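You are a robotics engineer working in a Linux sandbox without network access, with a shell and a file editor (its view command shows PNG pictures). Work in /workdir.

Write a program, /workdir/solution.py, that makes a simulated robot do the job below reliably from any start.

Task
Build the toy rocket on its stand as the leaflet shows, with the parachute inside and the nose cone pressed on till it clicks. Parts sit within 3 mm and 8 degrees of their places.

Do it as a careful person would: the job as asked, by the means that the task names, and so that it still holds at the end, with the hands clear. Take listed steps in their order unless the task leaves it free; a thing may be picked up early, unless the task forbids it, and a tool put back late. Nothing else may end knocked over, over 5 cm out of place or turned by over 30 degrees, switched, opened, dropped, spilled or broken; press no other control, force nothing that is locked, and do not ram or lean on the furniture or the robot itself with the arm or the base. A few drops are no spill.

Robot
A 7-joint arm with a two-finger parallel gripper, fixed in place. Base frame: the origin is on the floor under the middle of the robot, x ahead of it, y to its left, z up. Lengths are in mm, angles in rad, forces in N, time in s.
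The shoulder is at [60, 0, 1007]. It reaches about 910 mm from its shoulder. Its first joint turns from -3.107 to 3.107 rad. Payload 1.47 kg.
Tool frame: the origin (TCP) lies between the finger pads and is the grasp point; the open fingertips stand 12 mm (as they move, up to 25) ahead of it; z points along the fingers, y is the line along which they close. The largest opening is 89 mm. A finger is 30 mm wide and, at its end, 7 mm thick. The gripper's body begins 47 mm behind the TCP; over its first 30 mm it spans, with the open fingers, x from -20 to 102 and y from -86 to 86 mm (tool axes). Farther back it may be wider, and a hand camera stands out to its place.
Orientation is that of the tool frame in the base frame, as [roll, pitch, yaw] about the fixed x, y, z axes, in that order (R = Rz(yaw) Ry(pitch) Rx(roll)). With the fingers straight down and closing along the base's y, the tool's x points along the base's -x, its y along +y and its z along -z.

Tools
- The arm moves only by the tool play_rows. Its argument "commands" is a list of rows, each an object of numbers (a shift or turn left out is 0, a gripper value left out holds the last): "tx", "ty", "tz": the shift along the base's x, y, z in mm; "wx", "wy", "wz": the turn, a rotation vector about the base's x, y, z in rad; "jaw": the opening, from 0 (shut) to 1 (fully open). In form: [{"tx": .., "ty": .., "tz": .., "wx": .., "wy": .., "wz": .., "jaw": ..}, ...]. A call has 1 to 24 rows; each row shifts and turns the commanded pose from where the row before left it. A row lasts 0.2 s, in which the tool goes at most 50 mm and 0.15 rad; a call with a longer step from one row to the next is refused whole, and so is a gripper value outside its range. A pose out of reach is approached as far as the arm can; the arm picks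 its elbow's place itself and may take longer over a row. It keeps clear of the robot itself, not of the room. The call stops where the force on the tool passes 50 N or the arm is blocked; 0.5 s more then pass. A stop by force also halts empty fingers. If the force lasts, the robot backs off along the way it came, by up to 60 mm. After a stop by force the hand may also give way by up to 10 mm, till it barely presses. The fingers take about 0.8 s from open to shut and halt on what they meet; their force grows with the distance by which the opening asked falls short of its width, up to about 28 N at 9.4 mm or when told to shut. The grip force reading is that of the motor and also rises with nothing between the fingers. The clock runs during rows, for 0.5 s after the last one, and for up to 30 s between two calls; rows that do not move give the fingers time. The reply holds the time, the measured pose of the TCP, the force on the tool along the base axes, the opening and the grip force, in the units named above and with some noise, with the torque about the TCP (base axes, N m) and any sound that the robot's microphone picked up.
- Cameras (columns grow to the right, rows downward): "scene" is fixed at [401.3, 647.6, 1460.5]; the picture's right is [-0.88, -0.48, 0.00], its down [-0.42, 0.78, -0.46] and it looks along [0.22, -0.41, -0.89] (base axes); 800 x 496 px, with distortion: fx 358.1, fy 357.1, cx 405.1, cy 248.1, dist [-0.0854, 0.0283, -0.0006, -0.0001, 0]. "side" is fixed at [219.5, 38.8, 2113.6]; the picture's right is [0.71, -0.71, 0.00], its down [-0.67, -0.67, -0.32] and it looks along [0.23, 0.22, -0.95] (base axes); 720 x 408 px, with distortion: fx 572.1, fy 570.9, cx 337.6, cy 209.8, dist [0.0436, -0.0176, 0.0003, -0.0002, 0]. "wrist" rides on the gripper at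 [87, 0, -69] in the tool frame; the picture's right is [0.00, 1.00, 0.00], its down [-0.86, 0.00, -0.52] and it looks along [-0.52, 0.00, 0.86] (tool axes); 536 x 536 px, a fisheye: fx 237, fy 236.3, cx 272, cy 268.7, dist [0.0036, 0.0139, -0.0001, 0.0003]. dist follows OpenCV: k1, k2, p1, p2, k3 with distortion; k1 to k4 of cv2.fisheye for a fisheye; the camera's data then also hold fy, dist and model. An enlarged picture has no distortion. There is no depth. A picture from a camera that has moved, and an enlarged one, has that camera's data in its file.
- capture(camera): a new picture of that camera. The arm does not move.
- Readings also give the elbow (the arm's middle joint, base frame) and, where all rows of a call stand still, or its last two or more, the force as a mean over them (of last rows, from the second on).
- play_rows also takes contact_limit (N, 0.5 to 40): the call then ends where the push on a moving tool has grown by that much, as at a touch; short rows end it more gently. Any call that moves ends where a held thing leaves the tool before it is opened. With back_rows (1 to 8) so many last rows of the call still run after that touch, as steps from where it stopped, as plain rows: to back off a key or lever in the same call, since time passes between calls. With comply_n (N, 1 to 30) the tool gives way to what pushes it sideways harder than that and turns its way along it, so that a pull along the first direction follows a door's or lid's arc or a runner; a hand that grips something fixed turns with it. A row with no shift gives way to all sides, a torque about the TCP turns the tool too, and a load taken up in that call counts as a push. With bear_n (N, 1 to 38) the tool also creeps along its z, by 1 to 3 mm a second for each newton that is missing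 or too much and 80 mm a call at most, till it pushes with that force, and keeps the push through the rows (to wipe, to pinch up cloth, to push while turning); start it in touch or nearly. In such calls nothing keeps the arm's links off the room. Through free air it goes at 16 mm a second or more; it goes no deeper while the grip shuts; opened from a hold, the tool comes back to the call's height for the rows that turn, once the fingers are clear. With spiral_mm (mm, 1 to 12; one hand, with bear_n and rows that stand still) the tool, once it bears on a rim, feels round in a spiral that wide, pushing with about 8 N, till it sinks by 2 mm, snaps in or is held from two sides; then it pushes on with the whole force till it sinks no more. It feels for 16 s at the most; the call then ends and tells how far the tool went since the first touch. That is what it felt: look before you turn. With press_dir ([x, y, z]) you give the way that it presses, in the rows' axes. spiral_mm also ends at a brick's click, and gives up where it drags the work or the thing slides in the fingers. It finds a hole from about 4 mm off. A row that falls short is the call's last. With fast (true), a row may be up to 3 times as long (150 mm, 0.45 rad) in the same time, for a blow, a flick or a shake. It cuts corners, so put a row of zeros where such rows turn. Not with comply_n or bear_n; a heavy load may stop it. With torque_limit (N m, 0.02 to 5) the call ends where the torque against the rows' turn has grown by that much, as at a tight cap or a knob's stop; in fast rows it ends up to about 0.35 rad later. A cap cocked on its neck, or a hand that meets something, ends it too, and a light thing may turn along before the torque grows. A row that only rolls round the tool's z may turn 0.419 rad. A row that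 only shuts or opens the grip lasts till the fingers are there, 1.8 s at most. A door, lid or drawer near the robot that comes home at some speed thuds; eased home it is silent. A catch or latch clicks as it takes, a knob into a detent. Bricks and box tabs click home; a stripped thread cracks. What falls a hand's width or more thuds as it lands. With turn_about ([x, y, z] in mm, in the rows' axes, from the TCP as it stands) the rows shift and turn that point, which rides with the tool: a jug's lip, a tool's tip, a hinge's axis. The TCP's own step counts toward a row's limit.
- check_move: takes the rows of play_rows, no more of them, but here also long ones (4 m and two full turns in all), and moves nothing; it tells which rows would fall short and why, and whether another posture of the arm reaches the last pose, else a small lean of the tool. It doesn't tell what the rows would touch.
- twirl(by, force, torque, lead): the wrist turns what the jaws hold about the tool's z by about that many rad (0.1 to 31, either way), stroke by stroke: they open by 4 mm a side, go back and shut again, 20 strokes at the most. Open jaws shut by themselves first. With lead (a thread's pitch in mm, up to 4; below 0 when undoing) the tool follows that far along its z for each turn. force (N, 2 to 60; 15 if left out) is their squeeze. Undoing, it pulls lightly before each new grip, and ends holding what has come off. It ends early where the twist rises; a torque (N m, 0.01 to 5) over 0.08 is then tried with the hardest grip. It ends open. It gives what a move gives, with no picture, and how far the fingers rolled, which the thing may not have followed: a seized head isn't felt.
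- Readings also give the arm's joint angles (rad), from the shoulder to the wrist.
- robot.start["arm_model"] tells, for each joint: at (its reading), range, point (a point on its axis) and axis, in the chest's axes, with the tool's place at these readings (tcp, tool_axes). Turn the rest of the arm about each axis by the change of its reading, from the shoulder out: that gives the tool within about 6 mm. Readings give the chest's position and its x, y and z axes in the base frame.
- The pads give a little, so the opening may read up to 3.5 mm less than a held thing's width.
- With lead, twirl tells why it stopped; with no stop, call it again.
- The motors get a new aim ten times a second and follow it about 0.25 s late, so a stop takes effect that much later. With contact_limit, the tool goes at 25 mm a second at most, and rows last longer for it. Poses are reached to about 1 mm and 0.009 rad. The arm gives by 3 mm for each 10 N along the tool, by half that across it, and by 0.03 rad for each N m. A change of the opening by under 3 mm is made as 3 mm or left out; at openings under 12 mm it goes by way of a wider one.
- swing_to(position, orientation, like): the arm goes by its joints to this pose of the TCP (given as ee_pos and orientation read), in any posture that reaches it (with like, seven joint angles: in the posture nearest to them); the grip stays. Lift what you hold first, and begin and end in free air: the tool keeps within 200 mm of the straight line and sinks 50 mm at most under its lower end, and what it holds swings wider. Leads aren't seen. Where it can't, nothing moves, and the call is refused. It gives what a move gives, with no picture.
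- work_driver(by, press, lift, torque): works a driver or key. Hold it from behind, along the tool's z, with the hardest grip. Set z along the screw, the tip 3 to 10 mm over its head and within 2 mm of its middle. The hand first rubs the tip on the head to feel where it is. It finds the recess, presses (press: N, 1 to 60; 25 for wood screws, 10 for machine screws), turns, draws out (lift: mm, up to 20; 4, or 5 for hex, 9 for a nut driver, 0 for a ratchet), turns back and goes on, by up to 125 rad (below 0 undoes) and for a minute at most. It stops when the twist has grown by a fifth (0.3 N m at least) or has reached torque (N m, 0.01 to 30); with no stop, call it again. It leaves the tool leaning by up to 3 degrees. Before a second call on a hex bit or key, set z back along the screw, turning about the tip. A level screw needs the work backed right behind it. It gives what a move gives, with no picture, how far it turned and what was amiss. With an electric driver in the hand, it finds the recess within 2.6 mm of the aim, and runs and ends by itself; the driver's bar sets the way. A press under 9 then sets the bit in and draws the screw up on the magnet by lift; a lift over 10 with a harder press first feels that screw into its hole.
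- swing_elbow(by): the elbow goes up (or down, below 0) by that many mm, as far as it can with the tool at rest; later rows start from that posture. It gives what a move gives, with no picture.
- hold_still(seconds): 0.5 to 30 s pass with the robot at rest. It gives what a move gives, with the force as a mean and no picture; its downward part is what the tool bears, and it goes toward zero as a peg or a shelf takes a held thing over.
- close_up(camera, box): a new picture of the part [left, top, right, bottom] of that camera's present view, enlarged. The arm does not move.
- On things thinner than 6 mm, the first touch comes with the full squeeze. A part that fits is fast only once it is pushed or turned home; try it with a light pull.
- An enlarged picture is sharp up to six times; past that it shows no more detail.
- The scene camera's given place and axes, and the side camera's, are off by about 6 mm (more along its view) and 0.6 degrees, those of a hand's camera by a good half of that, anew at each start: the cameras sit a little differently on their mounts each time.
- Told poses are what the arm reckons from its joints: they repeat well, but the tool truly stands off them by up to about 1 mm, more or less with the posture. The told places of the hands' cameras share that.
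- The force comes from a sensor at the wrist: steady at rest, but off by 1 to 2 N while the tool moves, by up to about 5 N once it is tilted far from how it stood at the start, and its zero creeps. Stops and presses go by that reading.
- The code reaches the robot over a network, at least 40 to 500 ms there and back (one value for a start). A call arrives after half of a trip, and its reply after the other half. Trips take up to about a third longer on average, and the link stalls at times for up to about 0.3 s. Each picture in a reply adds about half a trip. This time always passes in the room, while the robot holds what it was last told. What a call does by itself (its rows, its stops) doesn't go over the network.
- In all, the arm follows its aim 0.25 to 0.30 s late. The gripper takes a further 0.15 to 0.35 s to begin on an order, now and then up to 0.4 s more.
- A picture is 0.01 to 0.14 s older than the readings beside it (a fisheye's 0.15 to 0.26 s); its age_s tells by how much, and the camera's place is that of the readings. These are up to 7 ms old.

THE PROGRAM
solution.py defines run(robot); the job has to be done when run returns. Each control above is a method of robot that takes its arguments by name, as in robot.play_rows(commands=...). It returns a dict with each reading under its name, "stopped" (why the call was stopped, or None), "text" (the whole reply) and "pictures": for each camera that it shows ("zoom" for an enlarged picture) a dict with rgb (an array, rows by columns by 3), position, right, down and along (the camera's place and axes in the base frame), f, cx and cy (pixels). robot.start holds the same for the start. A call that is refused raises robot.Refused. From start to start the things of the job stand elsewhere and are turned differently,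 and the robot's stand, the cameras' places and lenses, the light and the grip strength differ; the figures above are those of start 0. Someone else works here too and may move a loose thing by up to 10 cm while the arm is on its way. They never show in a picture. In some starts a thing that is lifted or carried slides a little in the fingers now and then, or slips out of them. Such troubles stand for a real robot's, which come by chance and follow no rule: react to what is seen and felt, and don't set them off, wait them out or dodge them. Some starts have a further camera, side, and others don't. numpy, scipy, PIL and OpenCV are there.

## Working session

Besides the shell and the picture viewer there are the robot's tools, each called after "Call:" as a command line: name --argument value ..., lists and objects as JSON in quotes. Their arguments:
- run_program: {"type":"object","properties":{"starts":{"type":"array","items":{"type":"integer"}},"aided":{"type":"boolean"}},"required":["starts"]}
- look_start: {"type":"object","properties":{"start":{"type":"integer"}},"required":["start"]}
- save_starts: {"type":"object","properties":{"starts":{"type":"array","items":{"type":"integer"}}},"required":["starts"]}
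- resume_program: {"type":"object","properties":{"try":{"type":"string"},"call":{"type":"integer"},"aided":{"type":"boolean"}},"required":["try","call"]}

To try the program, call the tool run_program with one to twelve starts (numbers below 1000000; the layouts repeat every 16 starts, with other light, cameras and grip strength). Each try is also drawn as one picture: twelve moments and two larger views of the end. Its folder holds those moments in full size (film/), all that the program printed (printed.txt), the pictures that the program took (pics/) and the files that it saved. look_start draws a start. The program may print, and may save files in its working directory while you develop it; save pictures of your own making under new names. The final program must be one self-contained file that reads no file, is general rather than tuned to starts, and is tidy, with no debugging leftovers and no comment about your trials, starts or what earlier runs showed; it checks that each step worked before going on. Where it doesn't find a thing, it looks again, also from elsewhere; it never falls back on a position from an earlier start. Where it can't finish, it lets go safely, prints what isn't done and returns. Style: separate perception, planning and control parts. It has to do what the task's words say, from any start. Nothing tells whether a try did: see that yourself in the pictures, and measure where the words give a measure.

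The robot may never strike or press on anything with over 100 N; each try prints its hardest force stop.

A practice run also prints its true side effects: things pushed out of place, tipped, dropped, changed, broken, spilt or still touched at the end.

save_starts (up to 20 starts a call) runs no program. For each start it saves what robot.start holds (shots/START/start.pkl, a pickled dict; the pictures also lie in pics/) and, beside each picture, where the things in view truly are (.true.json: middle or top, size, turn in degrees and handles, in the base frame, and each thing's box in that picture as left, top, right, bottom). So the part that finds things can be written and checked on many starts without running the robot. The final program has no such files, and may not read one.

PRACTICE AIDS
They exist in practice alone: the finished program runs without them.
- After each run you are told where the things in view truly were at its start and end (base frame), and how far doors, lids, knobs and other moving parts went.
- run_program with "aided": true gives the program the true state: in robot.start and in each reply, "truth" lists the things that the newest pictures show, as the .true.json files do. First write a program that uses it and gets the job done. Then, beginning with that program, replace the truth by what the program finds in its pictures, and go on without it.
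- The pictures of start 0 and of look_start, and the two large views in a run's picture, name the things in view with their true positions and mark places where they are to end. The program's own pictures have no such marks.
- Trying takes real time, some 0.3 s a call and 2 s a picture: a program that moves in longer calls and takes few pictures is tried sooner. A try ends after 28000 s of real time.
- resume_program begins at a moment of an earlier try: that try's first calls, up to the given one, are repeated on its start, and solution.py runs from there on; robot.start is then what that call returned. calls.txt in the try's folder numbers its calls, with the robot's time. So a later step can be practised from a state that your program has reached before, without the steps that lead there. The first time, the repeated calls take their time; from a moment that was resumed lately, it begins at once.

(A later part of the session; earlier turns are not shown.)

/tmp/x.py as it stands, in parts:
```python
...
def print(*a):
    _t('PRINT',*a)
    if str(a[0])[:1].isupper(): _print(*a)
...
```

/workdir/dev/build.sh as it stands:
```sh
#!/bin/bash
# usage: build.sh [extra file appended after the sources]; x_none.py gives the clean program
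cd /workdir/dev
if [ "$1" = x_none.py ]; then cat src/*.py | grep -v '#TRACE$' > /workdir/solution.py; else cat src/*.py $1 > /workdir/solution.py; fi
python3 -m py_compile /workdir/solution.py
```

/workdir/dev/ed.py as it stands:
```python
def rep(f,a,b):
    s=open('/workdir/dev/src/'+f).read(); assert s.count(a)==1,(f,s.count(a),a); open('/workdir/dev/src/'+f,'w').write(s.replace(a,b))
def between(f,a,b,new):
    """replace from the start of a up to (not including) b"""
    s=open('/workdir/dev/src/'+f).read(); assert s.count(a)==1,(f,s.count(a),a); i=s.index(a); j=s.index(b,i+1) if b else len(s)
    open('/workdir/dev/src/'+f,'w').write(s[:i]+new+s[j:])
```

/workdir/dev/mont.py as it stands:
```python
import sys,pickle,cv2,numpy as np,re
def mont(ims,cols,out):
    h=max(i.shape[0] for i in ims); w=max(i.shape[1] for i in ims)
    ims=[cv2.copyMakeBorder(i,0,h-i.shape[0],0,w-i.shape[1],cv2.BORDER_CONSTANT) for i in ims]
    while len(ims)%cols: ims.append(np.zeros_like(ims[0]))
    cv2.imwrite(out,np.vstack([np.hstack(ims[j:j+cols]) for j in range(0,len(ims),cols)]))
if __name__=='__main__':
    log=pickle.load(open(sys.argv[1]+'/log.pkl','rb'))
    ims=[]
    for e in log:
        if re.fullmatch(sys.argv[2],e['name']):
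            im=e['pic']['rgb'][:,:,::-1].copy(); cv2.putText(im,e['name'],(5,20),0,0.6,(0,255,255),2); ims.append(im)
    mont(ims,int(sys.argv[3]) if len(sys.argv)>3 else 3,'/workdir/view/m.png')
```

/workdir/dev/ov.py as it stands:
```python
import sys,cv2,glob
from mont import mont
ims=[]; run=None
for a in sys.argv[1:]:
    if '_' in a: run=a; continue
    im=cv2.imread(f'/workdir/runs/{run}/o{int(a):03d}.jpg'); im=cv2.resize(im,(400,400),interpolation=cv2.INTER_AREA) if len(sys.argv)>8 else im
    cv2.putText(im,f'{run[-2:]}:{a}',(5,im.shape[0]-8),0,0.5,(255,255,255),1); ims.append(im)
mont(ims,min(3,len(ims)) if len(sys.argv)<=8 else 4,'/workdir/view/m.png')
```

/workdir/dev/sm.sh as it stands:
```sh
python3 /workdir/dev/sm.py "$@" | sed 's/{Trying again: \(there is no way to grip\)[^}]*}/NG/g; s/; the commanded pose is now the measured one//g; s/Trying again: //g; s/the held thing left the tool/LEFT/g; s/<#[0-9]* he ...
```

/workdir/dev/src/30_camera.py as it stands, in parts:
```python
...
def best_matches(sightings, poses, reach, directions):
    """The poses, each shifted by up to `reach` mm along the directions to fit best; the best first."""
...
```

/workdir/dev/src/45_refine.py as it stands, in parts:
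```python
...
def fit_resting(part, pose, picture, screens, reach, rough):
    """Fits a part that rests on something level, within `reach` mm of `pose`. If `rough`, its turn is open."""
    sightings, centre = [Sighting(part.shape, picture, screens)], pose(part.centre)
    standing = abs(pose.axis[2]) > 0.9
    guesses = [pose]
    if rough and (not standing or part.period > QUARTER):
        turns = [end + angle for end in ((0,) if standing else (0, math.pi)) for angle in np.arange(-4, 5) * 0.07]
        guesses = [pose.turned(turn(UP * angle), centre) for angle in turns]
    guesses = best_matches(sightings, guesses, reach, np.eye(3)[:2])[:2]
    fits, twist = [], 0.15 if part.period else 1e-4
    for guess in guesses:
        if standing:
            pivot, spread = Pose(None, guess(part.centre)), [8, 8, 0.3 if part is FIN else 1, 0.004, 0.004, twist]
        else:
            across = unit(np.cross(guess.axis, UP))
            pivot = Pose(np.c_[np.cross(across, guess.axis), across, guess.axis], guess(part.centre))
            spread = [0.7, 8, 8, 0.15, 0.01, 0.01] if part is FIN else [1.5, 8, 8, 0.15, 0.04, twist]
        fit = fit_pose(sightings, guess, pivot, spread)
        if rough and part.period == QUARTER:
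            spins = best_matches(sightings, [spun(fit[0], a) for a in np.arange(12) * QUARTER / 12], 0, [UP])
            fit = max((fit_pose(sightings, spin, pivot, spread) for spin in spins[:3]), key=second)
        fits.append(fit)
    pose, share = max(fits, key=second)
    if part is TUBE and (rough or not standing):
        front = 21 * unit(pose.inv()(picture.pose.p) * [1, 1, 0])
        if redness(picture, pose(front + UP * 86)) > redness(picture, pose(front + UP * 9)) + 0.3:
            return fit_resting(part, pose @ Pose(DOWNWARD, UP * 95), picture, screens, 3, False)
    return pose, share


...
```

Call:
run_program --starts '[44,45,46,47,48,49,50,51,52,53,54,55]'

```text
start 44: the program ran to its end; ended at 478 s after 281 calls; force stops 0; side effects: none; picture: runs/027_start44/film.png
truly, at the start (base frame, mm): rocket stand middle [536.0, -94.0, 768.0], turned 4.0 degrees; tail section middle [346.0, 241.0, 776.0], turned -15.0 degrees; rocket fin middle [427.0, -248.0, 778.0], turned -82.0 degrees; rocket fin middle [490.0, -240.0, 778.0], turned -82.0 degrees; rocket fin middle [438.0, -332.0, 778.0], turned -82.0 degrees; rocket fin middle [502.0, -323.0, 778.0], turned -82.0 degrees; body tube middle [415.0, 182.0, 787.0], turned -30.0 degrees; rolled parachute middle [321.0, 17.0, 771.0], turned -21.0 degrees; nose cone middle [414.0, -5.0, 759.0], turned -85.0 degrees; fin holder middle [464.0, -284.0, 752.0], turned -82.0 degrees
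truly, at the end (base frame, mm): rocket stand middle [536.0, -94.0, 768.0], turned 4.0 degrees; tail section middle [536.0, -94.0, 802.0], turned 4.0 degrees; rocket fin middle [573.0, -91.0, 796.0], turned 4.0 degrees; rocket fin middle [539.0, -130.0, 795.0], turned -86.0 degrees; rocket fin middle [533.0, -58.0, 795.0], turned 94.0 degrees; rocket fin middle [500.0, -97.0, 795.0], turned -176.0 degrees; body tube middle [536.0, -94.0, 869.0], turned -71.0 degrees; rolled parachute middle [538.0, -95.0, 871.0], turned -31.0 degrees; nose cone middle [536.0, -94.0, 942.0], turned 154.0 degrees; fin holder middle [463.0, -284.0, 752.0], turned -82.0 degrees; leaflet middle [780.0, -208.0, 873.0], turned -81.0 degrees
The rocket is built.

start 45: the program ran to its end; ended at 515 s after 305 calls; force stops 0; side effects: none; picture: runs/027_start45/film.png
truly, at the start (base frame, mm): rocket stand middle [488.0, 422.0, 768.0], turned -36.0 degrees; tail section middle [543.0, 124.0, 776.0], turned -52.0 degrees; rocket fin middle [700.0, 63.0, 778.0], turned -7.0 degrees; rocket fin middle [708.0, 126.0, 778.0], turned -7.0 degrees; rocket fin middle [783.0, 52.0, 778.0], turned -7.0 degrees; rocket fin middle [792.0, 115.0, 778.0], turned -7.0 degrees; body tube middle [554.0, 237.0, 787.0], turned -1.0 degrees; rolled parachute middle [359.0, 393.0, 771.0], turned -137.0 degrees; nose cone middle [651.0, 369.0, 760.0], turned -83.0 degrees; fin holder middle [745.0, 89.0, 752.0], turned -7.0 degrees
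truly, at the end (base frame, mm): rocket stand middle [488.0, 422.0, 768.0], turned -36.0 degrees; tail section middle [488.0, 422.0, 802.0], turned -36.0 degrees; rocket fin middle [509.0, 452.0, 796.0], turned 54.0 degrees; rocket fin middle [518.0, 401.0, 796.0], turned -36.0 degrees; rocket fin middle [459.0, 444.0, 795.0], turned 144.0 degrees; rocket fin middle [467.0, 393.0, 795.0], turned -126.0 degrees; body tube middle [488.0, 422.0, 869.0], turned 8.0 degrees; rolled parachute middle [489.0, 424.0, 871.0], turned -156.0 degrees; nose cone middle [488.0, 422.0, 942.0], turned -98.0 degrees
The rocket is built.

start 46: the program ran to its end; ended at 487 s after 322 calls; force stops 0; side effects: none; picture: runs/027_start46/film.png
truly, at the start (base frame, mm): rocket stand middle [438.0, 526.0, 768.0], turned -30.0 degrees; tail section middle [556.0, 288.0, 776.0], turned 172.0 degrees; rocket fin middle [636.0, 214.0, 778.0], turned -53.0 degrees; rocket fin middle [687.0, 252.0, 778.0], turned -53.0 degrees; rocket fin middle [686.0, 147.0, 778.0], turned -53.0 degrees; rocket fin middle [737.0, 185.0, 778.0], turned -53.0 degrees; body tube middle [184.0, 424.0, 787.0], turned -148.0 degrees; rolled parachute middle [590.0, 422.0, 771.0], turned 168.0 degrees; nose cone middle [369.0, 383.0, 759.0], turned -155.0 degrees; fin holder middle [686.0, 200.0, 752.0], turned -53.0 degrees
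truly, at the end (base frame, mm): rocket stand middle [438.0, 526.0, 768.0], turned -30.0 degrees; tail section middle [438.0, 527.0, 802.0], turned -120.0 degrees; rocket fin middle [456.0, 558.0, 796.0], turned 60.0 degrees; rocket fin middle [407.0, 545.0, 795.0], turned 150.0 degrees; rocket fin middle [469.0, 508.0, 795.0], turned -31.0 degrees; rocket fin middle [420.0, 495.0, 795.0], turned -120.0 degrees; body tube middle [439.0, 527.0, 869.0], turned -164.0 degrees; rolled parachute middle [440.0, 528.0, 871.0], turned -177.0 degrees; nose cone middle [439.0, 527.0, 942.0], turned -107.0 degrees
The rocket is built.

start 47: the program ran to its end; ended at 515 s after 303 calls; force stops 0; side effects: none; picture: runs/027_start47/film.png
truly, at the start (base frame, mm): rocket stand middle [501.0, 162.0, 768.0], turned -123.0 degrees; tail section middle [334.0, 277.0, 776.0], turned 177.0 degrees; rocket fin middle [707.0, 15.0, 778.0], turned -45.0 degrees; rocket fin middle [752.0, 60.0, 778.0], turned -45.0 degrees; rocket fin middle [766.0, -44.0, 778.0], turned -45.0 degrees; rocket fin middle [811.0, 1.0, 778.0], turned -45.0 degrees; body tube middle [297.0, 478.0, 787.0], turned 110.0 degrees; rolled parachute middle [455.0, 356.0, 771.0], turned -117.0 degrees; nose cone middle [557.0, 347.0, 760.0], turned -22.0 degrees
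truly, at the end (base frame, mm): rocket stand middle [501.0, 162.0, 768.0], turned -123.0 degrees; tail section middle [501.0, 162.0, 802.0], turned 147.0 degrees; rocket fin middle [521.0, 192.0, 795.0], turned 57.0 degrees; rocket fin middle [531.0, 142.0, 796.0], turned -33.0 degrees; rocket fin middle [471.0, 182.0, 795.0], turned 147.0 degrees; rocket fin middle [481.0, 132.0, 795.0], turned -123.0 degrees; body tube middle [501.0, 162.0, 869.0], turned 76.0 degrees; rolled parachute middle [501.0, 162.0, 871.0], turned -136.0 degrees; nose cone middle [501.0, 162.0, 942.0], turned -174.0 degrees; fin holder middle [758.0, 9.0, 752.0], turned -45.0 degrees
Trying again: the tail section is not where it was
Trying again: the fin has slid in the fingers
The rocket is built.

start 48: the program ran to its end; ended at 500 s after 315 calls; force stops 0; side effects: none; picture: runs/027_start48/film.png
truly, at the start (base frame, mm): rocket stand middle [438.0, 677.0, 768.0], turned 8.0 degrees; tail section middle [432.0, 241.0, 776.0], turned -119.0 degrees; rocket fin middle [606.0, 178.0, 778.0], turned -47.0 degrees; rocket fin middle [653.0, 221.0, 778.0], turned -47.0 degrees; rocket fin middle [663.0, 116.0, 778.0], turned -47.0 degrees; rocket fin middle [710.0, 159.0, 778.0], turned -47.0 degrees; body tube middle [422.0, 502.0, 787.0], turned 139.0 degrees; rolled parachute middle [336.0, 565.0, 771.0], turned 167.0 degrees; nose cone middle [309.0, 334.0, 759.0], turned -97.0 degrees; fin holder middle [657.0, 170.0, 752.0], turned -47.0 degrees; leaflet middle [706.0, 481.0, 873.0], turned -38.0 degrees
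truly, at the end (base frame, mm): rocket stand middle [195.0, 606.0, 768.0], turned 8.0 degrees; tail section middle [195.0, 606.0, 802.0], turned -82.0 degrees; rocket fin middle [190.0, 642.0, 795.0], turned 98.0 degrees; rocket fin middle [159.0, 601.0, 795.0], turned -172.0 degrees; rocket fin middle [231.0, 611.0, 795.0], turned 8.0 degrees; rocket fin middle [201.0, 570.0, 795.0], turned -82.0 degrees; body tube middle [195.0, 606.0, 869.0], turned 162.0 degrees; rolled parachute middle [195.0, 607.0, 871.0], turned -173.0 degrees; nose cone middle [195.0, 606.0, 942.0], turned -82.0 degrees
The rocket is built.

start 49: the program ran to its end; ended at 573 s after 365 calls; force stops 0; side effects: none; picture: runs/027_start49/film.png
truly, at the start (base frame, mm): rocket stand middle [426.0, 325.0, 768.0], turned -51.0 degrees; tail section middle [332.0, 397.0, 776.0], turned 64.0 degrees; rocket fin middle [538.0, 145.0, 778.0], turned -49.0 degrees; rocket fin middle [587.0, 187.0, 778.0], turned -49.0 degrees; rocket fin middle [594.0, 82.0, 778.0], turned -49.0 degrees; rocket fin middle [642.0, 124.0, 778.0], turned -49.0 degrees; body tube middle [342.0, 571.0, 787.0], turned 151.0 degrees; rolled parachute middle [226.0, 427.0, 771.0], turned 74.0 degrees; nose cone middle [245.0, 522.0, 759.0], turned -64.0 degrees; leaflet middle [626.0, 458.0, 873.0], turned -59.0 degrees
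truly, at the end (base frame, mm): rocket stand middle [425.0, 325.0, 768.0], turned -50.0 degrees; tail section middle [426.0, 324.0, 802.0], turned 40.0 degrees; rocket fin middle [454.0, 347.0, 795.0], turned 40.0 degrees; rocket fin middle [449.0, 297.0, 796.0], turned -49.0 degrees; rocket fin middle [403.0, 352.0, 795.0], turned 130.0 degrees; rocket fin middle [398.0, 301.0, 795.0], turned -139.0 degrees; body tube middle [426.0, 325.0, 869.0], turned 131.0 degrees; rolled parachute middle [428.0, 326.0, 871.0], turned 39.0 degrees; nose cone middle [426.0, 325.0, 942.0], turned -112.0 degrees; leaflet middle [626.0, 458.0, 873.0], turned -59.0 degrees; fin holder middle [588.0, 135.0, 752.0], turned -49.0 degrees
Trying again: the fin slipped out of the fingers
Trying again: the fin did not go into its slot
The rocket is built.

start 50: the program ran to its end; ended at 611 s after 301 calls; force stops 0; side effects: none; picture: runs/027_start50/film.png
truly, at the start (base frame, mm): rocket stand middle [443.0, 303.0, 768.0], turned 43.0 degrees; tail section middle [256.0, 251.0, 776.0], turned 65.0 degrees; rocket fin middle [614.0, 217.0, 778.0], turned -17.0 degrees; rocket fin middle [633.0, 279.0, 778.0], turned -17.0 degrees; rocket fin middle [694.0, 192.0, 778.0], turned -17.0 degrees; rocket fin middle [713.0, 253.0, 778.0], turned -17.0 degrees; body tube middle [328.0, 528.0, 787.0], turned -157.0 degrees; rolled parachute middle [299.0, 461.0, 771.0], turned -3.0 degrees; nose cone middle [216.0, 375.0, 759.0], turned -51.0 degrees
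truly, at the end (base frame, mm): rocket stand middle [443.0, 303.0, 768.0], turned 43.0 degrees; tail section middle [443.0, 303.0, 802.0], turned 43.0 degrees; rocket fin middle [469.0, 328.0, 795.0], turned 43.0 degrees; rocket fin middle [468.0, 277.0, 795.0], turned -47.0 degrees; rocket fin middle [418.0, 330.0, 795.0], turned 133.0 degrees; rocket fin middle [416.0, 279.0, 795.0], turned -137.0 degrees; body tube middle [443.0, 303.0, 869.0], turned -174.0 degrees; rolled parachute middle [444.0, 304.0, 871.0], turned -19.0 degrees; nose cone middle [443.0, 303.0, 942.0], turned 148.0 degrees; fin holder middle [662.0, 235.0, 752.0], turned -17.0 degrees; leaflet middle [702.0, 516.0, 873.0], turned -48.0 degrees
The rocket is built.

start 51: the program ran to its end; ended at 462 s after 289 calls; force stops 0; side effects: none; picture: runs/027_start51/film.png
truly, at the start (base frame, mm): rocket stand middle [473.0, 423.0, 768.0], turned 48.0 degrees; tail section middle [246.0, 431.0, 776.0], turned -156.0 degrees; rocket fin middle [505.0, 101.0, 778.0], turned -50.0 degrees; rocket fin middle [555.0, 142.0, 778.0], turned -50.0 degrees; rocket fin middle [559.0, 37.0, 778.0], turned -50.0 degrees; rocket fin middle [608.0, 77.0, 778.0], turned -50.0 degrees; body tube middle [338.0, 542.0, 787.0], turned 72.0 degrees; rolled parachute middle [590.0, 253.0, 771.0], turned -138.0 degrees; nose cone middle [379.0, 341.0, 759.0], turned -12.0 degrees; fin holder middle [556.0, 90.0, 752.0], turned -50.0 degrees
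truly, at the end (base frame, mm): rocket stand middle [473.0, 423.0, 768.0], turned 48.0 degrees; tail section middle [473.0, 423.0, 802.0], turned -135.0 degrees; rocket fin middle [499.0, 449.0, 795.0], turned 45.0 degrees; rocket fin middle [448.0, 449.0, 795.0], turned 135.0 degrees; rocket fin middle [499.0, 398.0, 796.0], turned -43.0 degrees; rocket fin middle [448.0, 398.0, 795.0], turned -135.0 degrees; body tube middle [474.0, 423.0, 869.0], turned 60.0 degrees; rolled parachute middle [474.0, 425.0, 871.0], turned -124.0 degrees; nose cone middle [474.0, 423.0, 942.0], turned -139.0 degrees; fin holder middle [556.0, 90.0, 752.0], turned -50.0 degrees
Trying again: the body tube has slid in the fingers
The rocket is built.

start 52: the program ran to its end; ended at 515 s after 307 calls; force stops 0; side effects: none; picture: runs/027_start52/film.png
truly, at the start (base frame, mm): rocket stand middle [393.0, -195.0, 768.0], turned -71.0 degrees; tail section middle [361.0, -52.0, 776.0], turned -68.0 degrees; rocket fin middle [443.0, -475.0, 778.0], turned -56.0 degrees; rocket fin middle [496.0, -439.0, 778.0], turned -56.0 degrees; rocket fin middle [489.0, -544.0, 778.0], turned -56.0 degrees; rocket fin middle [543.0, -509.0, 778.0], turned -56.0 degrees; body tube middle [568.0, -165.0, 787.0], turned 9.0 degrees; rolled parachute middle [525.0, 22.0, 771.0], turned -4.0 degrees; nose cone middle [610.0, -40.0, 760.0], turned 84.0 degrees; fin holder middle [492.0, -491.0, 752.0], turned -56.0 degrees
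truly, at the end (base frame, mm): rocket stand middle [393.0, -195.0, 768.0], turned -71.0 degrees; tail section middle [393.0, -195.0, 802.0], turned -71.0 degrees; rocket fin middle [405.0, -229.0, 795.0], turned -71.0 degrees; rocket fin middle [428.0, -183.0, 796.0], turned 19.0 degrees; rocket fin middle [359.0, -207.0, 795.0], turned -161.0 degrees; rocket fin middle [382.0, -161.0, 795.0], turned 109.0 degrees; body tube middle [394.0, -195.0, 869.0], turned -1.0 degrees; rolled parachute middle [394.0, -195.0, 871.0], turned -27.0 degrees; nose cone middle [394.0, -195.0, 942.0], turned 56.0 degrees; fin holder middle [492.0, -491.0, 752.0], turned -56.0 degrees
The rocket is built.

start 53: the program ran to its end; ended at 449 s after 295 calls; force stops 0; side effects: none; picture: runs/027_start53/film.png
truly, at the start (base frame, mm): rocket stand middle [474.0, 331.0, 768.0], turned -142.0 degrees; tail section middle [383.0, 604.0, 776.0], turned 114.0 degrees; rocket fin middle [516.0, 25.0, 778.0], turned -25.0 degrees; rocket fin middle [542.0, 83.0, 778.0], turned -25.0 degrees; rocket fin middle [592.0, -10.0, 778.0], turned -25.0 degrees; rocket fin middle [619.0, 49.0, 778.0], turned -25.0 degrees; body tube middle [407.0, 464.0, 787.0], turned 100.0 degrees; rolled parachute middle [662.0, 252.0, 771.0], turned 134.0 degrees; nose cone middle [365.0, 262.0, 759.0], turned 131.0 degrees
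truly, at the end (base frame, mm): rocket stand middle [474.0, 331.0, 768.0], turned -142.0 degrees; tail section middle [474.0, 331.0, 802.0], turned 128.0 degrees; rocket fin middle [502.0, 354.0, 796.0], turned 38.0 degrees; rocket fin middle [497.0, 303.0, 796.0], turned -52.0 degrees; rocket fin middle [451.0, 359.0, 795.0], turned 129.0 degrees; rocket fin middle [446.0, 309.0, 795.0], turned -142.0 degrees; body tube middle [474.0, 331.0, 869.0], turned 79.0 degrees; rolled parachute middle [475.0, 332.0, 871.0], turned 173.0 degrees; nose cone middle [474.0, 331.0, 942.0], turned -156.0 degrees; leaflet middle [655.0, 480.0, 873.0], turned -47.0 degrees; fin holder middle [566.0, 37.0, 752.0], turned -24.0 degrees
The rocket is built.

start 54: the program ran to its end; ended at 588 s after 306 calls; force stops 0; side effects: none; picture: runs/027_start54/film.png
truly, at the start (base frame, mm): rocket stand middle [535.0, 245.0, 768.0], turned 148.0 degrees; tail section middle [471.0, 84.0, 776.0], turned -137.0 degrees; rocket fin middle [678.0, 51.0, 778.0], turned -11.0 degrees; rocket fin middle [690.0, 114.0, 778.0], turned -11.0 degrees; rocket fin middle [760.0, 35.0, 778.0], turned -11.0 degrees; rocket fin middle [772.0, 97.0, 778.0], turned -11.0 degrees; body tube middle [351.0, 207.0, 787.0], turned 96.0 degrees; rolled parachute middle [472.0, 382.0, 771.0], turned 97.0 degrees; nose cone middle [405.0, 495.0, 760.0], turned -36.0 degrees
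truly, at the end (base frame, mm): rocket stand middle [535.0, 245.0, 768.0], turned 148.0 degrees; tail section middle [535.0, 245.0, 802.0], turned -123.0 degrees; rocket fin middle [554.0, 275.0, 796.0], turned 57.0 degrees; rocket fin middle [565.0, 225.0, 796.0], turned -33.0 degrees; rocket fin middle [505.0, 265.0, 795.0], turned 147.0 degrees; rocket fin middle [515.0, 214.0, 795.0], turned -123.0 degrees; body tube middle [535.0, 245.0, 869.0], turned 96.0 degrees; rolled parachute middle [536.0, 245.0, 871.0], turned 81.0 degrees; nose cone middle [535.0, 245.0, 942.0], turned -162.0 degrees; fin holder middle [724.0, 74.0, 752.0], turned -11.0 degrees
Trying again: the tail section is not where it was
Trying again: the fin has slid in the fingers
The rocket is built.

start 55: the program ran to its end; ended at 469 s after 284 calls; force stops 0; side effects: none; picture: runs/027_start55/film.png
truly, at the start (base frame, mm): rocket stand middle [587.0, 165.0, 768.0], turned -86.0 degrees; tail section middle [544.0, 9.0, 776.0], turned 71.0 degrees; rocket fin middle [647.0, -25.0, 778.0], turned -44.0 degrees; rocket fin middle [691.0, 21.0, 778.0], turned -44.0 degrees; rocket fin middle [708.0, -83.0, 778.0], turned -44.0 degrees; rocket fin middle [752.0, -37.0, 778.0], turned -44.0 degrees; body tube middle [469.0, 344.0, 787.0], turned 5.0 degrees; rolled parachute middle [378.0, 217.0, 771.0], turned -100.0 degrees; nose cone middle [648.0, 343.0, 759.0], turned 42.0 degrees
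truly, at the end (base frame, mm): rocket stand middle [587.0, 165.0, 768.0], turned -86.0 degrees; tail section middle [587.0, 165.0, 802.0], turned 93.0 degrees; rocket fin middle [623.0, 167.0, 796.0], turned 3.0 degrees; rocket fin middle [585.0, 201.0, 795.0], turned 93.0 degrees; rocket fin middle [588.0, 129.0, 795.0], turned -87.0 degrees; rocket fin middle [550.0, 163.0, 795.0], turned -177.0 degrees; body tube middle [587.0, 165.0, 869.0], turned -22.0 degrees; rolled parachute middle [589.0, 165.0, 871.0], turned -109.0 degrees; nose cone middle [587.0, 165.0, 942.0], turned 167.0 degrees; fin holder middle [699.0, -30.0, 752.0], turned -43.0 degrees
The rocket is built.
```

```bash
cd /workdir/dev; W=1500 bash sm.sh 027 49; python3 sm.py 027 | grep -oE "start[0-9]+|n[1-9][0-9]|\{[^}]*\}|F[0-9]+/[0-9]+|FIT o[0-9]+ [a-z]+ [0-9.]+" | grep -vE "^F([0-9]|1[0-5])/[0-7]$|rocket is built" | paste -sd' ' | sed 's/Trying again: //g; s/ start/\nstart/g' | cut -c1-300
```

```text
027_start49 | tail: L0.6 F9/4 h0.1 | fin: n6 L-0.1 F7/4 h-0.7 | fin: n6 L1.8 F7/3 h1.2 | fin: <#129 stopped in row 6: LEFT> {the fin SLIP} | fin: {the fin did not go into its slot} | fin: n7 L0.3 F6/2 h-0.9 | fin: n6 L0.2 F8/3 h-0.0 h-3.9 h0.9 h1.0 h1.5 | body: L-0.1 F6/2 h-0.3 | para: L35.2/34 F0/0 h-4.3 | nose: HELD o069 1.00 [0.2, 0.1, -2.0] [0.0, -0.02, -0.0] L0.0 F6/1 h1.3 SNAP PL-0.1 F29/3 h-1.1 {The rocket is built.}
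start44 F28/2
start45 F28/2
start46 n10 F20/2
start47 FIT o009 tail 0.02 {the tail section is not where it was} FIT o011 tail 0.04 {locate tail section} {the fin has slid in the fingers} {REFUSED swing_to was refused: it found no way there; nothing moved} F16/1
start48 {put_down} F26/2
start49 {the fin slipped out of the fingers} {the fin did not go into its slot} F29/3
start50 FIT o067 body 0.50 F19/2
start51 {the body tube has slid in the fingers} F17/2
start52 F17/5 F30/2
start53 F16/1
start54 FIT o009 tail 0.00 {the tail section is not where it was} FIT o011 tail 0.00 {locate tail section} {the fin has slid in the fingers} F20/1
start55 F25/2
```

```bash
cd /workdir/dev && awk '/slipped out/{p=1} p' ../runs/027_start49/trace.txt | grep -v '^#' | head -82 | sed 's/PRINT *//; s/  */ /g; s/inside//' | cut -c1-150 | paste -sd'|' | cut -c1-4200; grep -B12 "slipped out" ../runs/027_start49/trace.txt | cut -c1-170; grep -B3 -A3 REFUSED ../runs/027_start47/trace.txt | cut -c1-170
```

```text
Trying again: the fin slipped out of the fingers|>> advance fin tail section|>> park|>> fetch fin tail section|>> inspect fin holder|>> travel| view o031 fin h 0.96/1.0 stand 0.75/0.6| fit o032 fin holder share 1.00 at [589.2, 134.9, 740.5] yaw -48.9 axis [-0.0, -0.0, 1.0] moved [-0.3, -0.2, 0.5]| fit fin share 0.96 at [522.6, 162.7, 752.4] yaw -48.9 axis [-0.001, -0.001, 1.0] moved [-0.6, 0.8, -0.0]| fit fin share 0.21 at [571.8, 198.9, 752.5] yaw -47.5 axis [-0.0, -0.0, 1.0] moved [0.5, -5.1, -0.0]| fit fin share 0.97 at [578.3, 98.9, 752.5] yaw -48.9 axis [-0.0, -0.0, 1.0] moved [-0.1, 0.3, -0.0]| fit fin share 0.30 at [625.1, 138.2, 752.5] yaw -42.8 axis [-0.0, -0.0, 1.0] moved [-1.5, -2.5, -0.0]| grip fin S 0/0 r540|>> pick fin|>> travel| fit o033 fin share 0.97 at [577.5, 98.8, 752.0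] yaw -49.1 axis [-0.002, 0.0, 1.0] moved [-0.8, -0.1, 0.0]|>> insert tail section|>> travel| held o034 fin share 0.90 slid [-0.12, 0.11, -0.59] turn [-0.0, -0.009, 0.0]| held o035 fin share 0.95 slid [-0.04, 0.03, -0.52] turn [0.0, -0.011, 0.0]| fit o036 tail section share 0.98 at [426.8, 323.7, 766.8] yaw 39.2 axis [-0.0, 0.001, 1.0] moved [1.8, -1.7, 0.8]| -2.7 [0.59 0.18] [0. 0. 0.]| -1.8 [ 0.53 -0.01] [0.3 0.1 1.9]| -1.7 [0.45 0.06] [0.4 0. 1.9]| -1.4 [0.51 0.49] [ 0.5 -0.6 1.7]| 0.2 [0.68 0.27] [1.2 0.3 1.9]| 0.3 [0.68 0.27] [1.2 0.1 1.8]| 0.9 [0.72 0.23] [0.5 0.2 2.6]| 0.9 [0.72 0.58] [ 0.6 -0.7 2.1]| 1.1 [0.69 0.78] [ 0.6 -0.9 1.8]| 1.0 [0.6 0.99] [ 0.6 -1.1 1.7]| 1.0 [0.7 1. ] [ 0.7 -0.5 3.1]| 0.9 [0.84 1.64] [ 1.1 -1.3 3. ]| 0.9 [0.84 1.64] [ 1. -1.2 3. ]| 1.0 [0.72 0.8 ] [1.3 0.5 3.6]| 1.2 [0.82 0.66] [ 1.4 -0. 3.3]| 1.3 [0.8 0.16] [1.5 0.6 3.8]| 1.4 [0.7 0.37] [1.5 0.2 3.6]| 1.7 [ 0.83 -0.04] [1.5 0.7 3.9]| 1.8 [ 1. -0.66] [1.5 0.8 3.4]| 1.7 [ 0.97 -0.81] [1.4 0.6 3.1]| 1.9 [ 1.02 -1.03] [0.9 2.4 3.8]| 2.0 [ 1.11 -1.24] [0.8 2.9 4.1]| 2.0 [ 1.06 -1.37] [1.9 3.9 4.4]| 2.0 [ 1.07 -1.52] [1.9 3.6 4.3]| 2.0 [ 1.12 -1.46] [1.4 1.5 3.5]| 2.0 [ 1.19 -1.45] [1.3 1.2 3.4]| 2.0 [ 1.07 -1.03] [ 1.7 -0.2 2.8]| 2.1 [ 1.05 -0.91] [0.4 0.2 2.7]| 2.1 [ 1.12 -0.83] [0.4 0.4 2.8]| 2.1 [ 1.09 -0.53] [ 1.7 -0.1 2.7]| 2.2 [ 1.15 -0.5 ] [0.4 0.1 2.6]| 2.1 [ 1.09 -0.02] [ 0.7 -0.8 2.2]| 2.3 [1.19 0.4 ] [ 0.7 -0.8 2.1]| 2.2 [1.24 0.62] [ 0.7 -1.1 1.8]| 1.9 [0.94 1.43] [ 0.9 -1.4 1.9]| 1.8 [0.94 1.43] [ 1. -1.2 2. ]| 1.8 [0.86 1.5 ] [ 1. -1.2 2. ]| 2.1 [1.04 1.25] [0.4 0.3 3.3]| 1.9 [0.94 1.45] [ 0.5 -0.7 2. ]| 2.0 [0.94 1.51] [ 0.6 -1.2 1.6]| 2.3 [1.37 1.27] [ 0.9 -0.2 3.9]| 2.3 [1.24 1.43] [ 1.1 -1.8 2.8]| 2.3 [1.39 1.58] [ 0.3 -2.7 2.3]| 2.2 [1.24 1.99] [ 1.7 -3.9 1.9]| 2.1 [1.27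 1.99] [ 0.3 -3.8 1.9]| 2.2 [1.25 1.99] [ 1.2 -2.7 2.4]| 2.2 [1.25 1.99] [ 1.2 -2.8 2.5]| 2.1 [1.29 1.93] [ 0.1 -3.4 2.1]|Trying again: the fin did not go into its slot|>> advance fin tail section|>> insert tail section|>> travel| held o037 fin share 0.97 slid [0.21, 0.0, -0.73] turn [-0.001, -0.01, -0.001]| held o038 fin share 0.96 slid [-0.05, 0.02, -0.23] turn [-0.0, -0.007, -0.0]| fit o039 tail section share 0.99 at [425.6, 323.9, 766.8] yaw 40.0 axis [-0.0, 0.001, 1.0] moved [-1.2, 0.2, 0.8]| -3.1 [0.4 0.26] [0. 0. 0.]| -0.7 [0.27 0. ] [ 0.4 -0.6 0.3]| 0.7 [ 0.67 -0.56] [0.2 0.1 1.1]| 0.8 [ 0.73 -0.42] [ 0.5 -0.5 1.4]| 3.4 [1.06 0.06] [ 1.2 -0.4 1.1]| 4.2 [ 0.75 -0.42] [1.3 0.1 0.3]
  grip fin S 0/0 r540
>> pick fin
>> travel
#122 t182 play_rows 1 [0.0, 0.0, 0.0]  [0.2804054054054054] -> [497.2, 112.0, 890.6] F [0.0, 0.2, 0.1] w 24.8 q [0.3, -0.1, -0.0, 2.5, -0.0, 0.4, 0.0] | 
#123 t185 swing_to 0 [0.0, 0.0, 0.0]   -> [601.0, 73.3, 860.8] F [-0.1, 0.0, 0.2] w 24.8 q [0.1, 0.4, 0.1, 1.9, -0.0, 0.9, -2.1] | 
#124 t187 play_rows 6 [0.0, -0.0, -25.0]   -> [600.5, 73.3, 835.9] F [-0.1, 0.1, 0.3] w 24.8 q [0.1, 0.4, 0.0, 1.9, -0.0, 0.8, -2.1] | 
  fit o030 fin share 0.98 at [576.9, 98.9, 752.0] yaw -48.6 axis [0.001, 0.004, 1.0] moved [-1.6, -0.3, -0.0]
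#126 t188 play_rows 1 [-1.4, 0.1, -0.3]   -> [599.5, 73.8, 835.6] F [-0.1, 0.4, 0.2] w 24.8 q [0.1, 0.4, 0.0, 1.9, -0.0, 0.8, -2.1] | 
#127 t191 play_rows 10 [-0.1, -0.2, -43.2] {'contact_limit': 6}  -> [599.4, 73.8, 792.7] F [-0.2, 0.0, 0.4] w 24.8 q [0.1, 0.5, 0.0, 1.9, -0.0, 0.7, -2.1] | 
#128 t193 play_rows 1 [0.0, 0.0, 0.0]  [0.0] -> [599.4, 73.8, 792.8] F [-0.1, 0.1, 0.3] w 2.8 q [0.1, 0.5, 0.0, 1.9, -0.0, 0.7, -2.1] | 
#129 t195 play_rows 6 [0.1, 0.1, 30.0]   -> [599.5, 73.6, 822.5] F [-0.2, 0.2, 0.3] w 0.0 q [0.1, 0.4, 0.0, 1.9, -0.0, 0.8, -2.1] | stopped in row 6: the held thing left 
#130 t196 hold_stil 0 [0.0, 0.0, 0.0] {'seconds': 1.0}  -> [599.5, 73.6, 822.4] F [-0.1, 0.1, 0.2] w 0.0 q [0.1, 0.4, 0.0, 1.9, -0.0, 0.8, -2.1] | 
PRINT Trying again: the fin slipped out of the fingers
#271 t457 play_rows 12 [-16.4, -11.5, 300.0]   -> [535.0, 331.3, 1089.9] F [0.0, 0.4, -0.2] w 41.1 q [0.6, 0.6, 0.0, 0.8, -0.0, 1.9, 0.1] | 
#272 t461 play_rows 14 [5.6, 42.8, 144.6]   -> [540.6, 374.1, 1234.6] F [-0.5, -0.1, -0.4] w 41.1 q [0.5, -0.1, 0.1, 1.9, 0.1, 0.5, 0.5] | 
#273 t464 play_rows 14 [-32.1, -214.0, -144.6]   -> [508.5, 160.3, 1090.3] F [-1.1, 0.1, -0.4] w 41.1 q [-0.2, -0.6, 0.7, 2.6, -2.3, 0.6, 2.8] | 
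REFUSED swing_to was refused: it found no way there; nothing moved
#274 t467 play_rows 7 [0.0, 0.0, -100.5]   -> [508.8, 160.7, 989.8] F [-1.2, -0.1, -0.2] w 41.1 q [-0.3, -0.3, 0.9, 2.7, -2.3, 1.0, 2.9] | 
  held o072 nose cone share 0.97 slid [0.27, -0.06, -0.29] turn [0.0, 0.016, -0.009]
#276 t470 play_rows 6 [0.0, 0.0, -25.0] {'contact_limit': 4}  -> [508.7, 160.0, 965.6] F [-1.2, -0.2, -0.5] w 41.1 q [-0.3, -0.2, 1.0, 2.7, -2.4, 1.1, 2.9] | 
```

```bash
cd /workdir/dev && grep -B6 -A8 "fit o067" ../runs/027_start50/trace.txt | grep -v "^#" | cut -c1-150; python3 - <<'EOF'
import glob,re,collections,numpy as np
d=collections.defaultdict(list)
for f in glob.glob('/workdir/runs/02[057]_start*/trace.txt'):
    ctx=''
    for l in open(f):
        if l.startswith('>> ') and 'travel' not in l: ctx=' '.join(l.split()[1:3])
        m=re.match(r'  (fit|held|height) o\d+ (\w+).* share ([\d.]+)',l)
        if m: d[m[1],m[2],ctx.split()[0]].append(float(m[3]))
for k,v in sorted(d.items()):
    if len(v)>12: print(k,len(v),np.sort(v)[:6],np.median(v))
EOF
python3 ov.py 027_start50 65 66 67 68
```

```text
  held o065 nose cone share 0.95 slid [0.53, -0.16, -0.79] turn [-0.0, -0.001, -0.013]
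  held o066 nose cone share 0.91 slid [0.04, 0.02, -0.07] turn [-0.0, -0.002, 0.001]
  fit o067 body tube share 0.50 at [441.5, 303.3, 821.8] yaw -16.9 axis [-0.0, 0.0, 1.0] moved [-2.0, -0.3, -0.2]
PRINT   press 0.75 [0.1 0.3 0.8]
PRINT nose cone left 1.75 planned 1.0
('fit', 'body', 'insert') 66 [0.5  0.74 0.79 0.83 0.85 0.85] 0.94
('fit', 'body', 'inspect') 38 [0.89 0.9  0.92 0.92 0.92 0.93] 0.95
('fit', 'body', 'pick') 33 [0.86 0.87 0.88 0.88 0.88 0.88] 0.89
('fit', 'fin', 'inspect') 187 [0.86 0.94 0.98 0.98 0.98 0.98] 1.0
('fit', 'fin', 'pick') 156 [0.3  0.31 0.32 0.33 0.36 0.36] 0.94
('fit', 'nose', 'inspect') 39 [0.04 0.92 0.92 0.92 0.92 0.93] 0.95
('fit', 'nose', 'pick') 34 [0.88 0.89 0.9  0.9  0.9  0.9 ] 0.95
('fit', 'nose', 'push_home') 33 [0.9  0.91 0.93 0.95 0.96 0.96] 0.97
('fit', 'parachute', 'inspect') 38 [0.9  0.91 0.91 0.91 0.92 0.92] 0.95
('fit', 'parachute', 'pick') 33 [0.83 0.84 0.84 0.85 0.86 0.86] 0.89
('fit', 'stand', 'insert') 36 [0.8  0.83 0.84 0.84 0.84 0.85] 0.88
('fit', 'stand', 'inspect') 38 [0.86 0.86 0.87 0.88 0.88 0.88] 0.9
('fit', 'tail', 'insert') 174 [0.84 0.87 0.88 0.89 0.89 0.89] 0.95
('fit', 'tail', 'inspect') 43 [0.   0.02 0.04 0.04 0.06 0.09] 0.96
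('fit', 'tail', 'pick') 43 [0.   0.02 0.04 0.05 0.08 0.1 ] 0.92
('fit', 'tail', 'push_home') 18 [0.93 0.93 0.94 0.95 0.95 0.95] 0.96
('height', 'body', 'secure') 37 [0.83 0.86 0.86 0.87 0.87 0.87] 0.88
('height', 'fin', 'secure') 250 [0. 0. 0. 0. 0. 0.] 0.99
('height', 'nose', 'push_home') 24 [0.95 0.96 0.96 0.96 0.96 0.97] 0.97
('height', 'nose', 'secure') 42 [0.77 0.85 0.85 0.86 0.88 0.88] 0.925
('height', 'parachute', 'secure') 33 [0.83 0.85 0.85 0.86 0.87 0.88] 0.94
('height', 'tail', 'secure') 36 [0.86 0.89 0.89 0.9  0.9  0.91] 0.945
('held', 'body', 'insert') 67 [0.22 0.24 0.26 0.27 0.27 0.27] 0.87
('held', 'fin', 'insert') 288 [0.58 0.63 0.66 0.73 0.73 0.74] 0.91
('held', 'nose', 'insert') 66 [0.78 0.85 0.88 0.88 0.91 0.91] 0.96
('held', 'parachute', 'insert') 66 [0.91 0.93 0.94 0.94 0.94 0.94] 0.98
('held', 'tail', 'insert') 72 [0.79 0.83 0.86 0.88 0.88 0.89] 0.93
```

View /workdir/view/m.png

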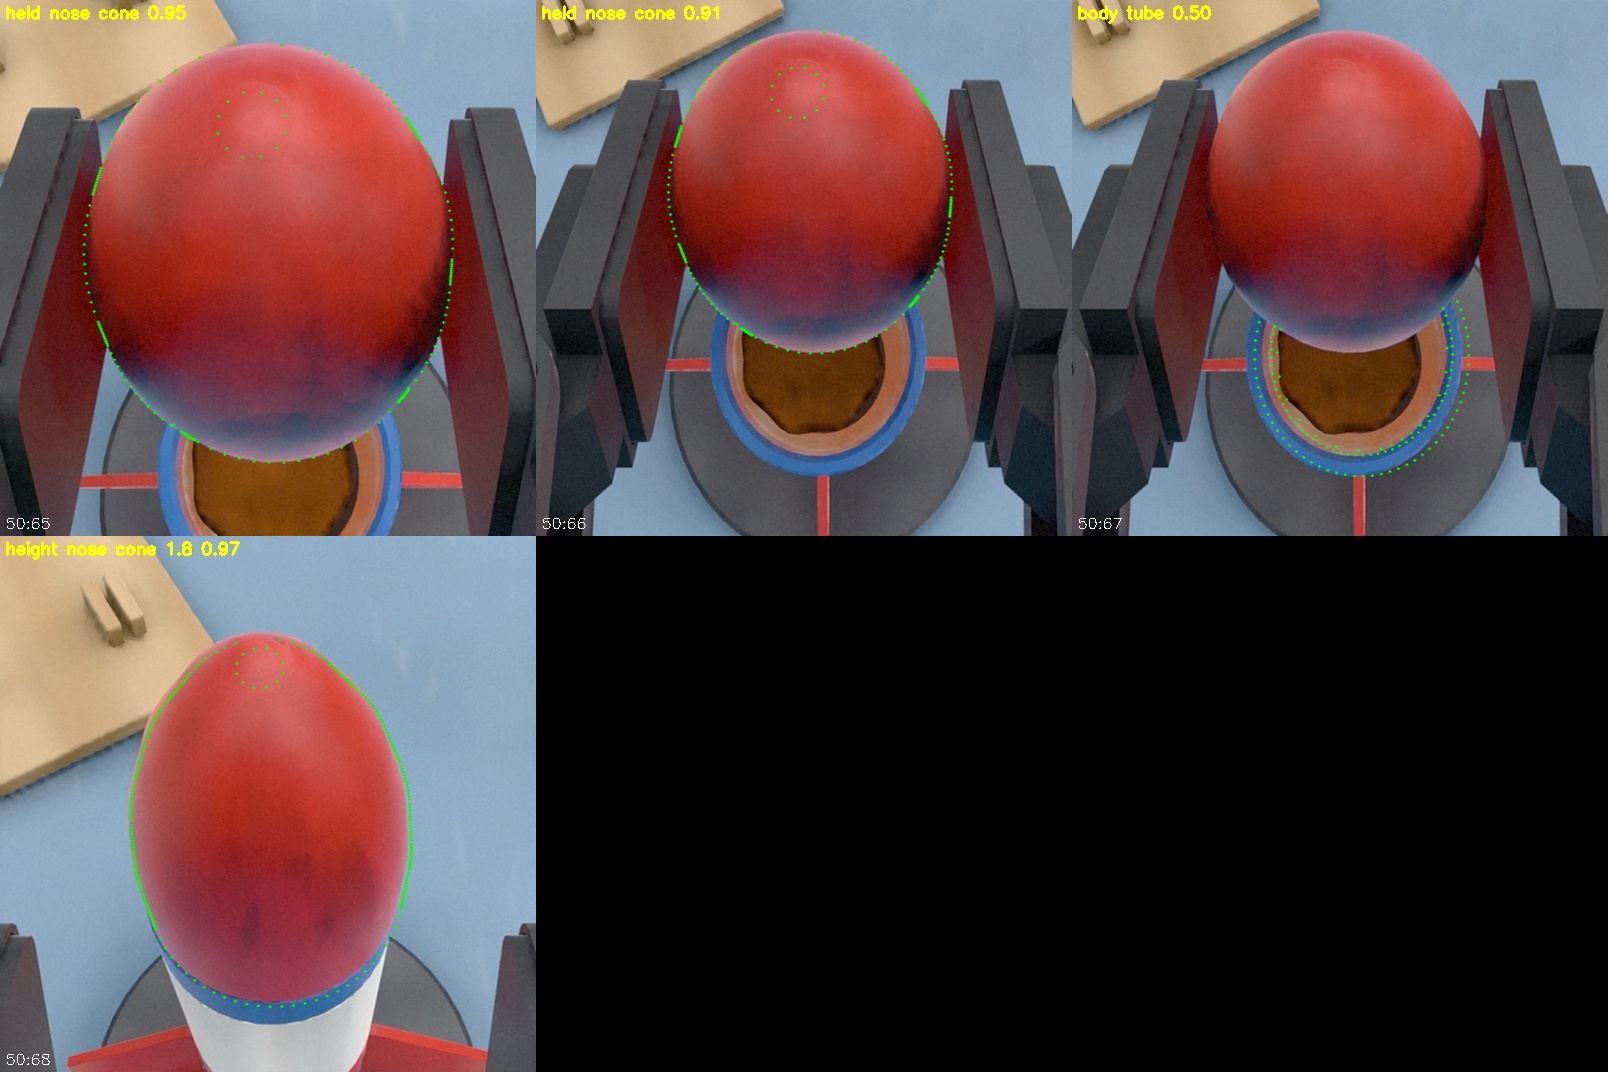

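```bash
cd /workdir/dev && grep -H "held o.* body" ../runs/02[057]_start*/trace.txt | awk '$7<0.7{print $1,$3,$7,$9,$10,$11}' | sed 's#../runs/##; s#/trace.txt:##' | paste -sd'|' | cut -c1-1200; grep -H "height o.* fin" ../runs/02[57]_start*/trace.txt | awk '$7<0.6{print $1,$3,$5,$7}' | sed 's#../runs/##; s#/trace.txt:##' | paste -sd'|' | cut -c1-1200
```

```text
020_start1 o047 0.26 [3.74, 0.12, 37.51]|020_start1 o048 0.22 [3.65, 0.09, 37.46]|020_start10 o046 0.29 [1.39, 0.19, 34.24]|020_start10 o047 0.60 [-0.3, -0.04, 2.92]|020_start11 o045 0.34 [1.96, -0.06, 34.42]|020_start12 o045 0.27 [3.61, -0.11, 37.73]|020_start12 o046 0.27 [3.71, 0.13, 36.78]|020_start14 o046 0.30 [0.8, -0.04, 34.09]|020_start15 o052 0.34 [1.23, -0.04, 33.53]|020_start15 o053 0.24 [3.64, 0.0, 35.99]|020_start5 o045 0.27 [1.32, -0.03, 34.55]|020_start7 o051 0.27 [3.88, 0.03, 37.56]|020_start8 o052 0.33 [1.27, 0.07, 33.73]|020_start8 o053 0.69 [0.04, 0.01, 2.85]
025_start36 o039 7.2 0.35|025_start38 o053 0.0 0.00|025_start42 o041 9.5 0.31|027_start44 o041 0.0 0.00|027_start47 o028 0.0 0.00|027_start53 o027 1.0 0.00
```

```bash
cd /workdir/dev && rm -rf bak/src_027 && cp -r src bak/src_027 && python3 - <<'EOF'
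from ed import *
rep('45_refine.py','''    guesses = best_matches(sightings, guesses, reach, np.eye(3)[:2])[:2]
    fits, twist''','''    guesses = best_matches(sightings, guesses, reach, np.eye(3)[:2])[:2] + ([] if rough else [pose])
    fits, twist''')
EOF
cat > t_rest.py <<'EOF'
import sys,pickle,glob,re,time
import numpy as np
def load(d):
    g={}; exec(''.join(open(f).read() for f in sorted(glob.glob(d+'/*.py'))),g); return g
A,B=load('/workdir/dev/bak/src_027'),load('/workdir/dev/src'); n=0; t0=time.time()
for d in sorted(glob.glob(f'/workdir/runs/{sys.argv[1]}_start*')):
    for o in re.findall(r'  fit (o\d+) ',open(d+'/trace.txt').read()):
        k=pickle.load(open(f'{d}/{o}.pkl','rb')); res=[]
        if k['rough']: continue
        for g in (A,B):
            part=[p for p in g.values() if isinstance(p,g['Part']) and p.name==k['part']][0]; P=g['Pose']
            p,sh=g['fit_resting'](part,P(*k['pose']),g['Picture'](k['data'],P(*k['cam'])),k['screens'],k['reach'],False)
            res.append((p(part.skin),sh,p.p-k['pose'][1]))
        n+=1; dif=np.linalg.norm(res[0][0]-res[1][0],axis=1).max()
        if dif>.7: print(d[-11:],o,k['part'][:4],'diff %.1f'%dif,'share %.2f %.2f'%(res[0][1],res[1][1]),res[0][2].round(1),res[1][2].round(1))
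print(n,'compared',round(time.time()-t0),'s')
EOF
(python3 -u t_rest.py 025 > /tmp/r1.txt 2>&1 &); timeout 500 python3 -u t_rest.py 027; sleep 10; cat /tmp/r1.txt
```

```text
027_start47 o009 tail diff 2.3 share 0.02 0.02 [ 0.5  2.2 -0. ] [-0.1  1.3 -0.1]
027_start47 o071 nose diff 0.7 share 0.95 0.97 [-0.9 -0.4  0.6] [-0.4 -0.2  1. ]
027_start50 o067 body diff 1.7 share 0.50 0.83 [-2.  -0.3 -0.2] [-0.9  0.7  0.5]
027_start53 o016 fin diff 0.7 share 0.86 0.88 [ 0.9 -0.7 -0. ] [ 0.3 -0.4  0.1]
027_start53 o065 nose diff 1.1 share 0.95 0.97 [-0.9 -0.7  1.9] [-0.8  0.2  2.3]
027_start54 o023 fin diff 0.8 share 0.86 0.96 [ 1.  -0.  -0.1] [0.3 0.3 0.1]
027_start54 o063 para diff 0.7 share 0.88 0.93 [-0.7 -0.7 -0.4] [-0.3 -0.2 -0.1]
213 compared 136 s
025_start36 o009 tail diff 5.2 share 0.08 0.09 [-5.7  0.4 -0.1] [-0.8 -0.1  0. ]
025_start36 o099 para diff 0.7 share 0.90 0.94 [-0.6  0.4 -0.2] [-0.   0.3  0.1]
025_start37 o009 tail diff 4.7 share 0.12 0.13 [-4.   2.2 -0. ] [-0.1  0.3  0. ]
025_start39 o065 nose diff 1.7 share 0.93 0.95 [-0.8  0.3  1.1] [-0.  -0.1  1.8]
025_start40 o070 nose diff 0.8 share 0.95 0.98 [-0.6 -0.3  2. ] [-0.7 -0.3  2.3]
025_start41 o032 fin diff 0.8 share 0.92 0.95 [ 0.2 -0.4  0.2] [ 0.2 -0.4  0.2]
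216 compared 137 s
```

```bash
cd /workdir/dev && cat x_drop.py && cat x_dbg.py x_drop.py > /tmp/x.py && bash build.sh /tmp/x.py && grep -c "_DROPS" ../solution.py
```

```text
# ---- practice only: lets parts go in mid-air, to have fallen parts to recover
_DROPS={'fin':1,'tail section':1,'body tube':1,'parachute':1,'nose cone':1}; _STOP_AFTER=''; _done={}
_ins=Fitter.insert
def _ins2(self,base,place):
    b,arm=self.bench,self.arm; t=b.held
    if _done.get(id(t),0)<_DROPS.get(t.part.name,0):
        _done[id(t)]=_done.get(id(t),0)+1
        rng=np.random.default_rng(int(abs(arm.pose.p).sum()*10))
        arm.slide(raised(arm.aim,75+(110 if t.part in (NOSE,PARACHUTE) else 0)*rng.integers(2)),20)
        way=(base.pose.p-arm.aim.p)*[1,1,0]; share=rng.uniform(0,0.9)**1.5
        if t.part in (NOSE,PARACHUTE) and arm.aim.p[2]<TABLE+200: share=min(share,max(0,1-170/np.linalg.norm(way)))
        arm.play(blend(arm.stance,arm.stance+np.r_[way*share+UP*15,0,0,0],35),rest=0)
        arm.play([arm.aim.shifted(unit(way)*12*k) for k in range(1,5)],opening=b.grip.width+25); arm.wait(0.5)
        b.held,t.pose=None,arm.pose@b.offset; b.lose(t); raise Trouble(f'the {t.part.name} was DROPPED')
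    return _ins(self,base,place)
Fitter.insert=_ins2
_cp=Builder.complete
def _cp2(self,things,base):
    if _STOP_AFTER=='fin' and things[0].part not in (TAIL,FIN): return
    return _cp(self,things,base)
Builder.complete=_cp2
2
```

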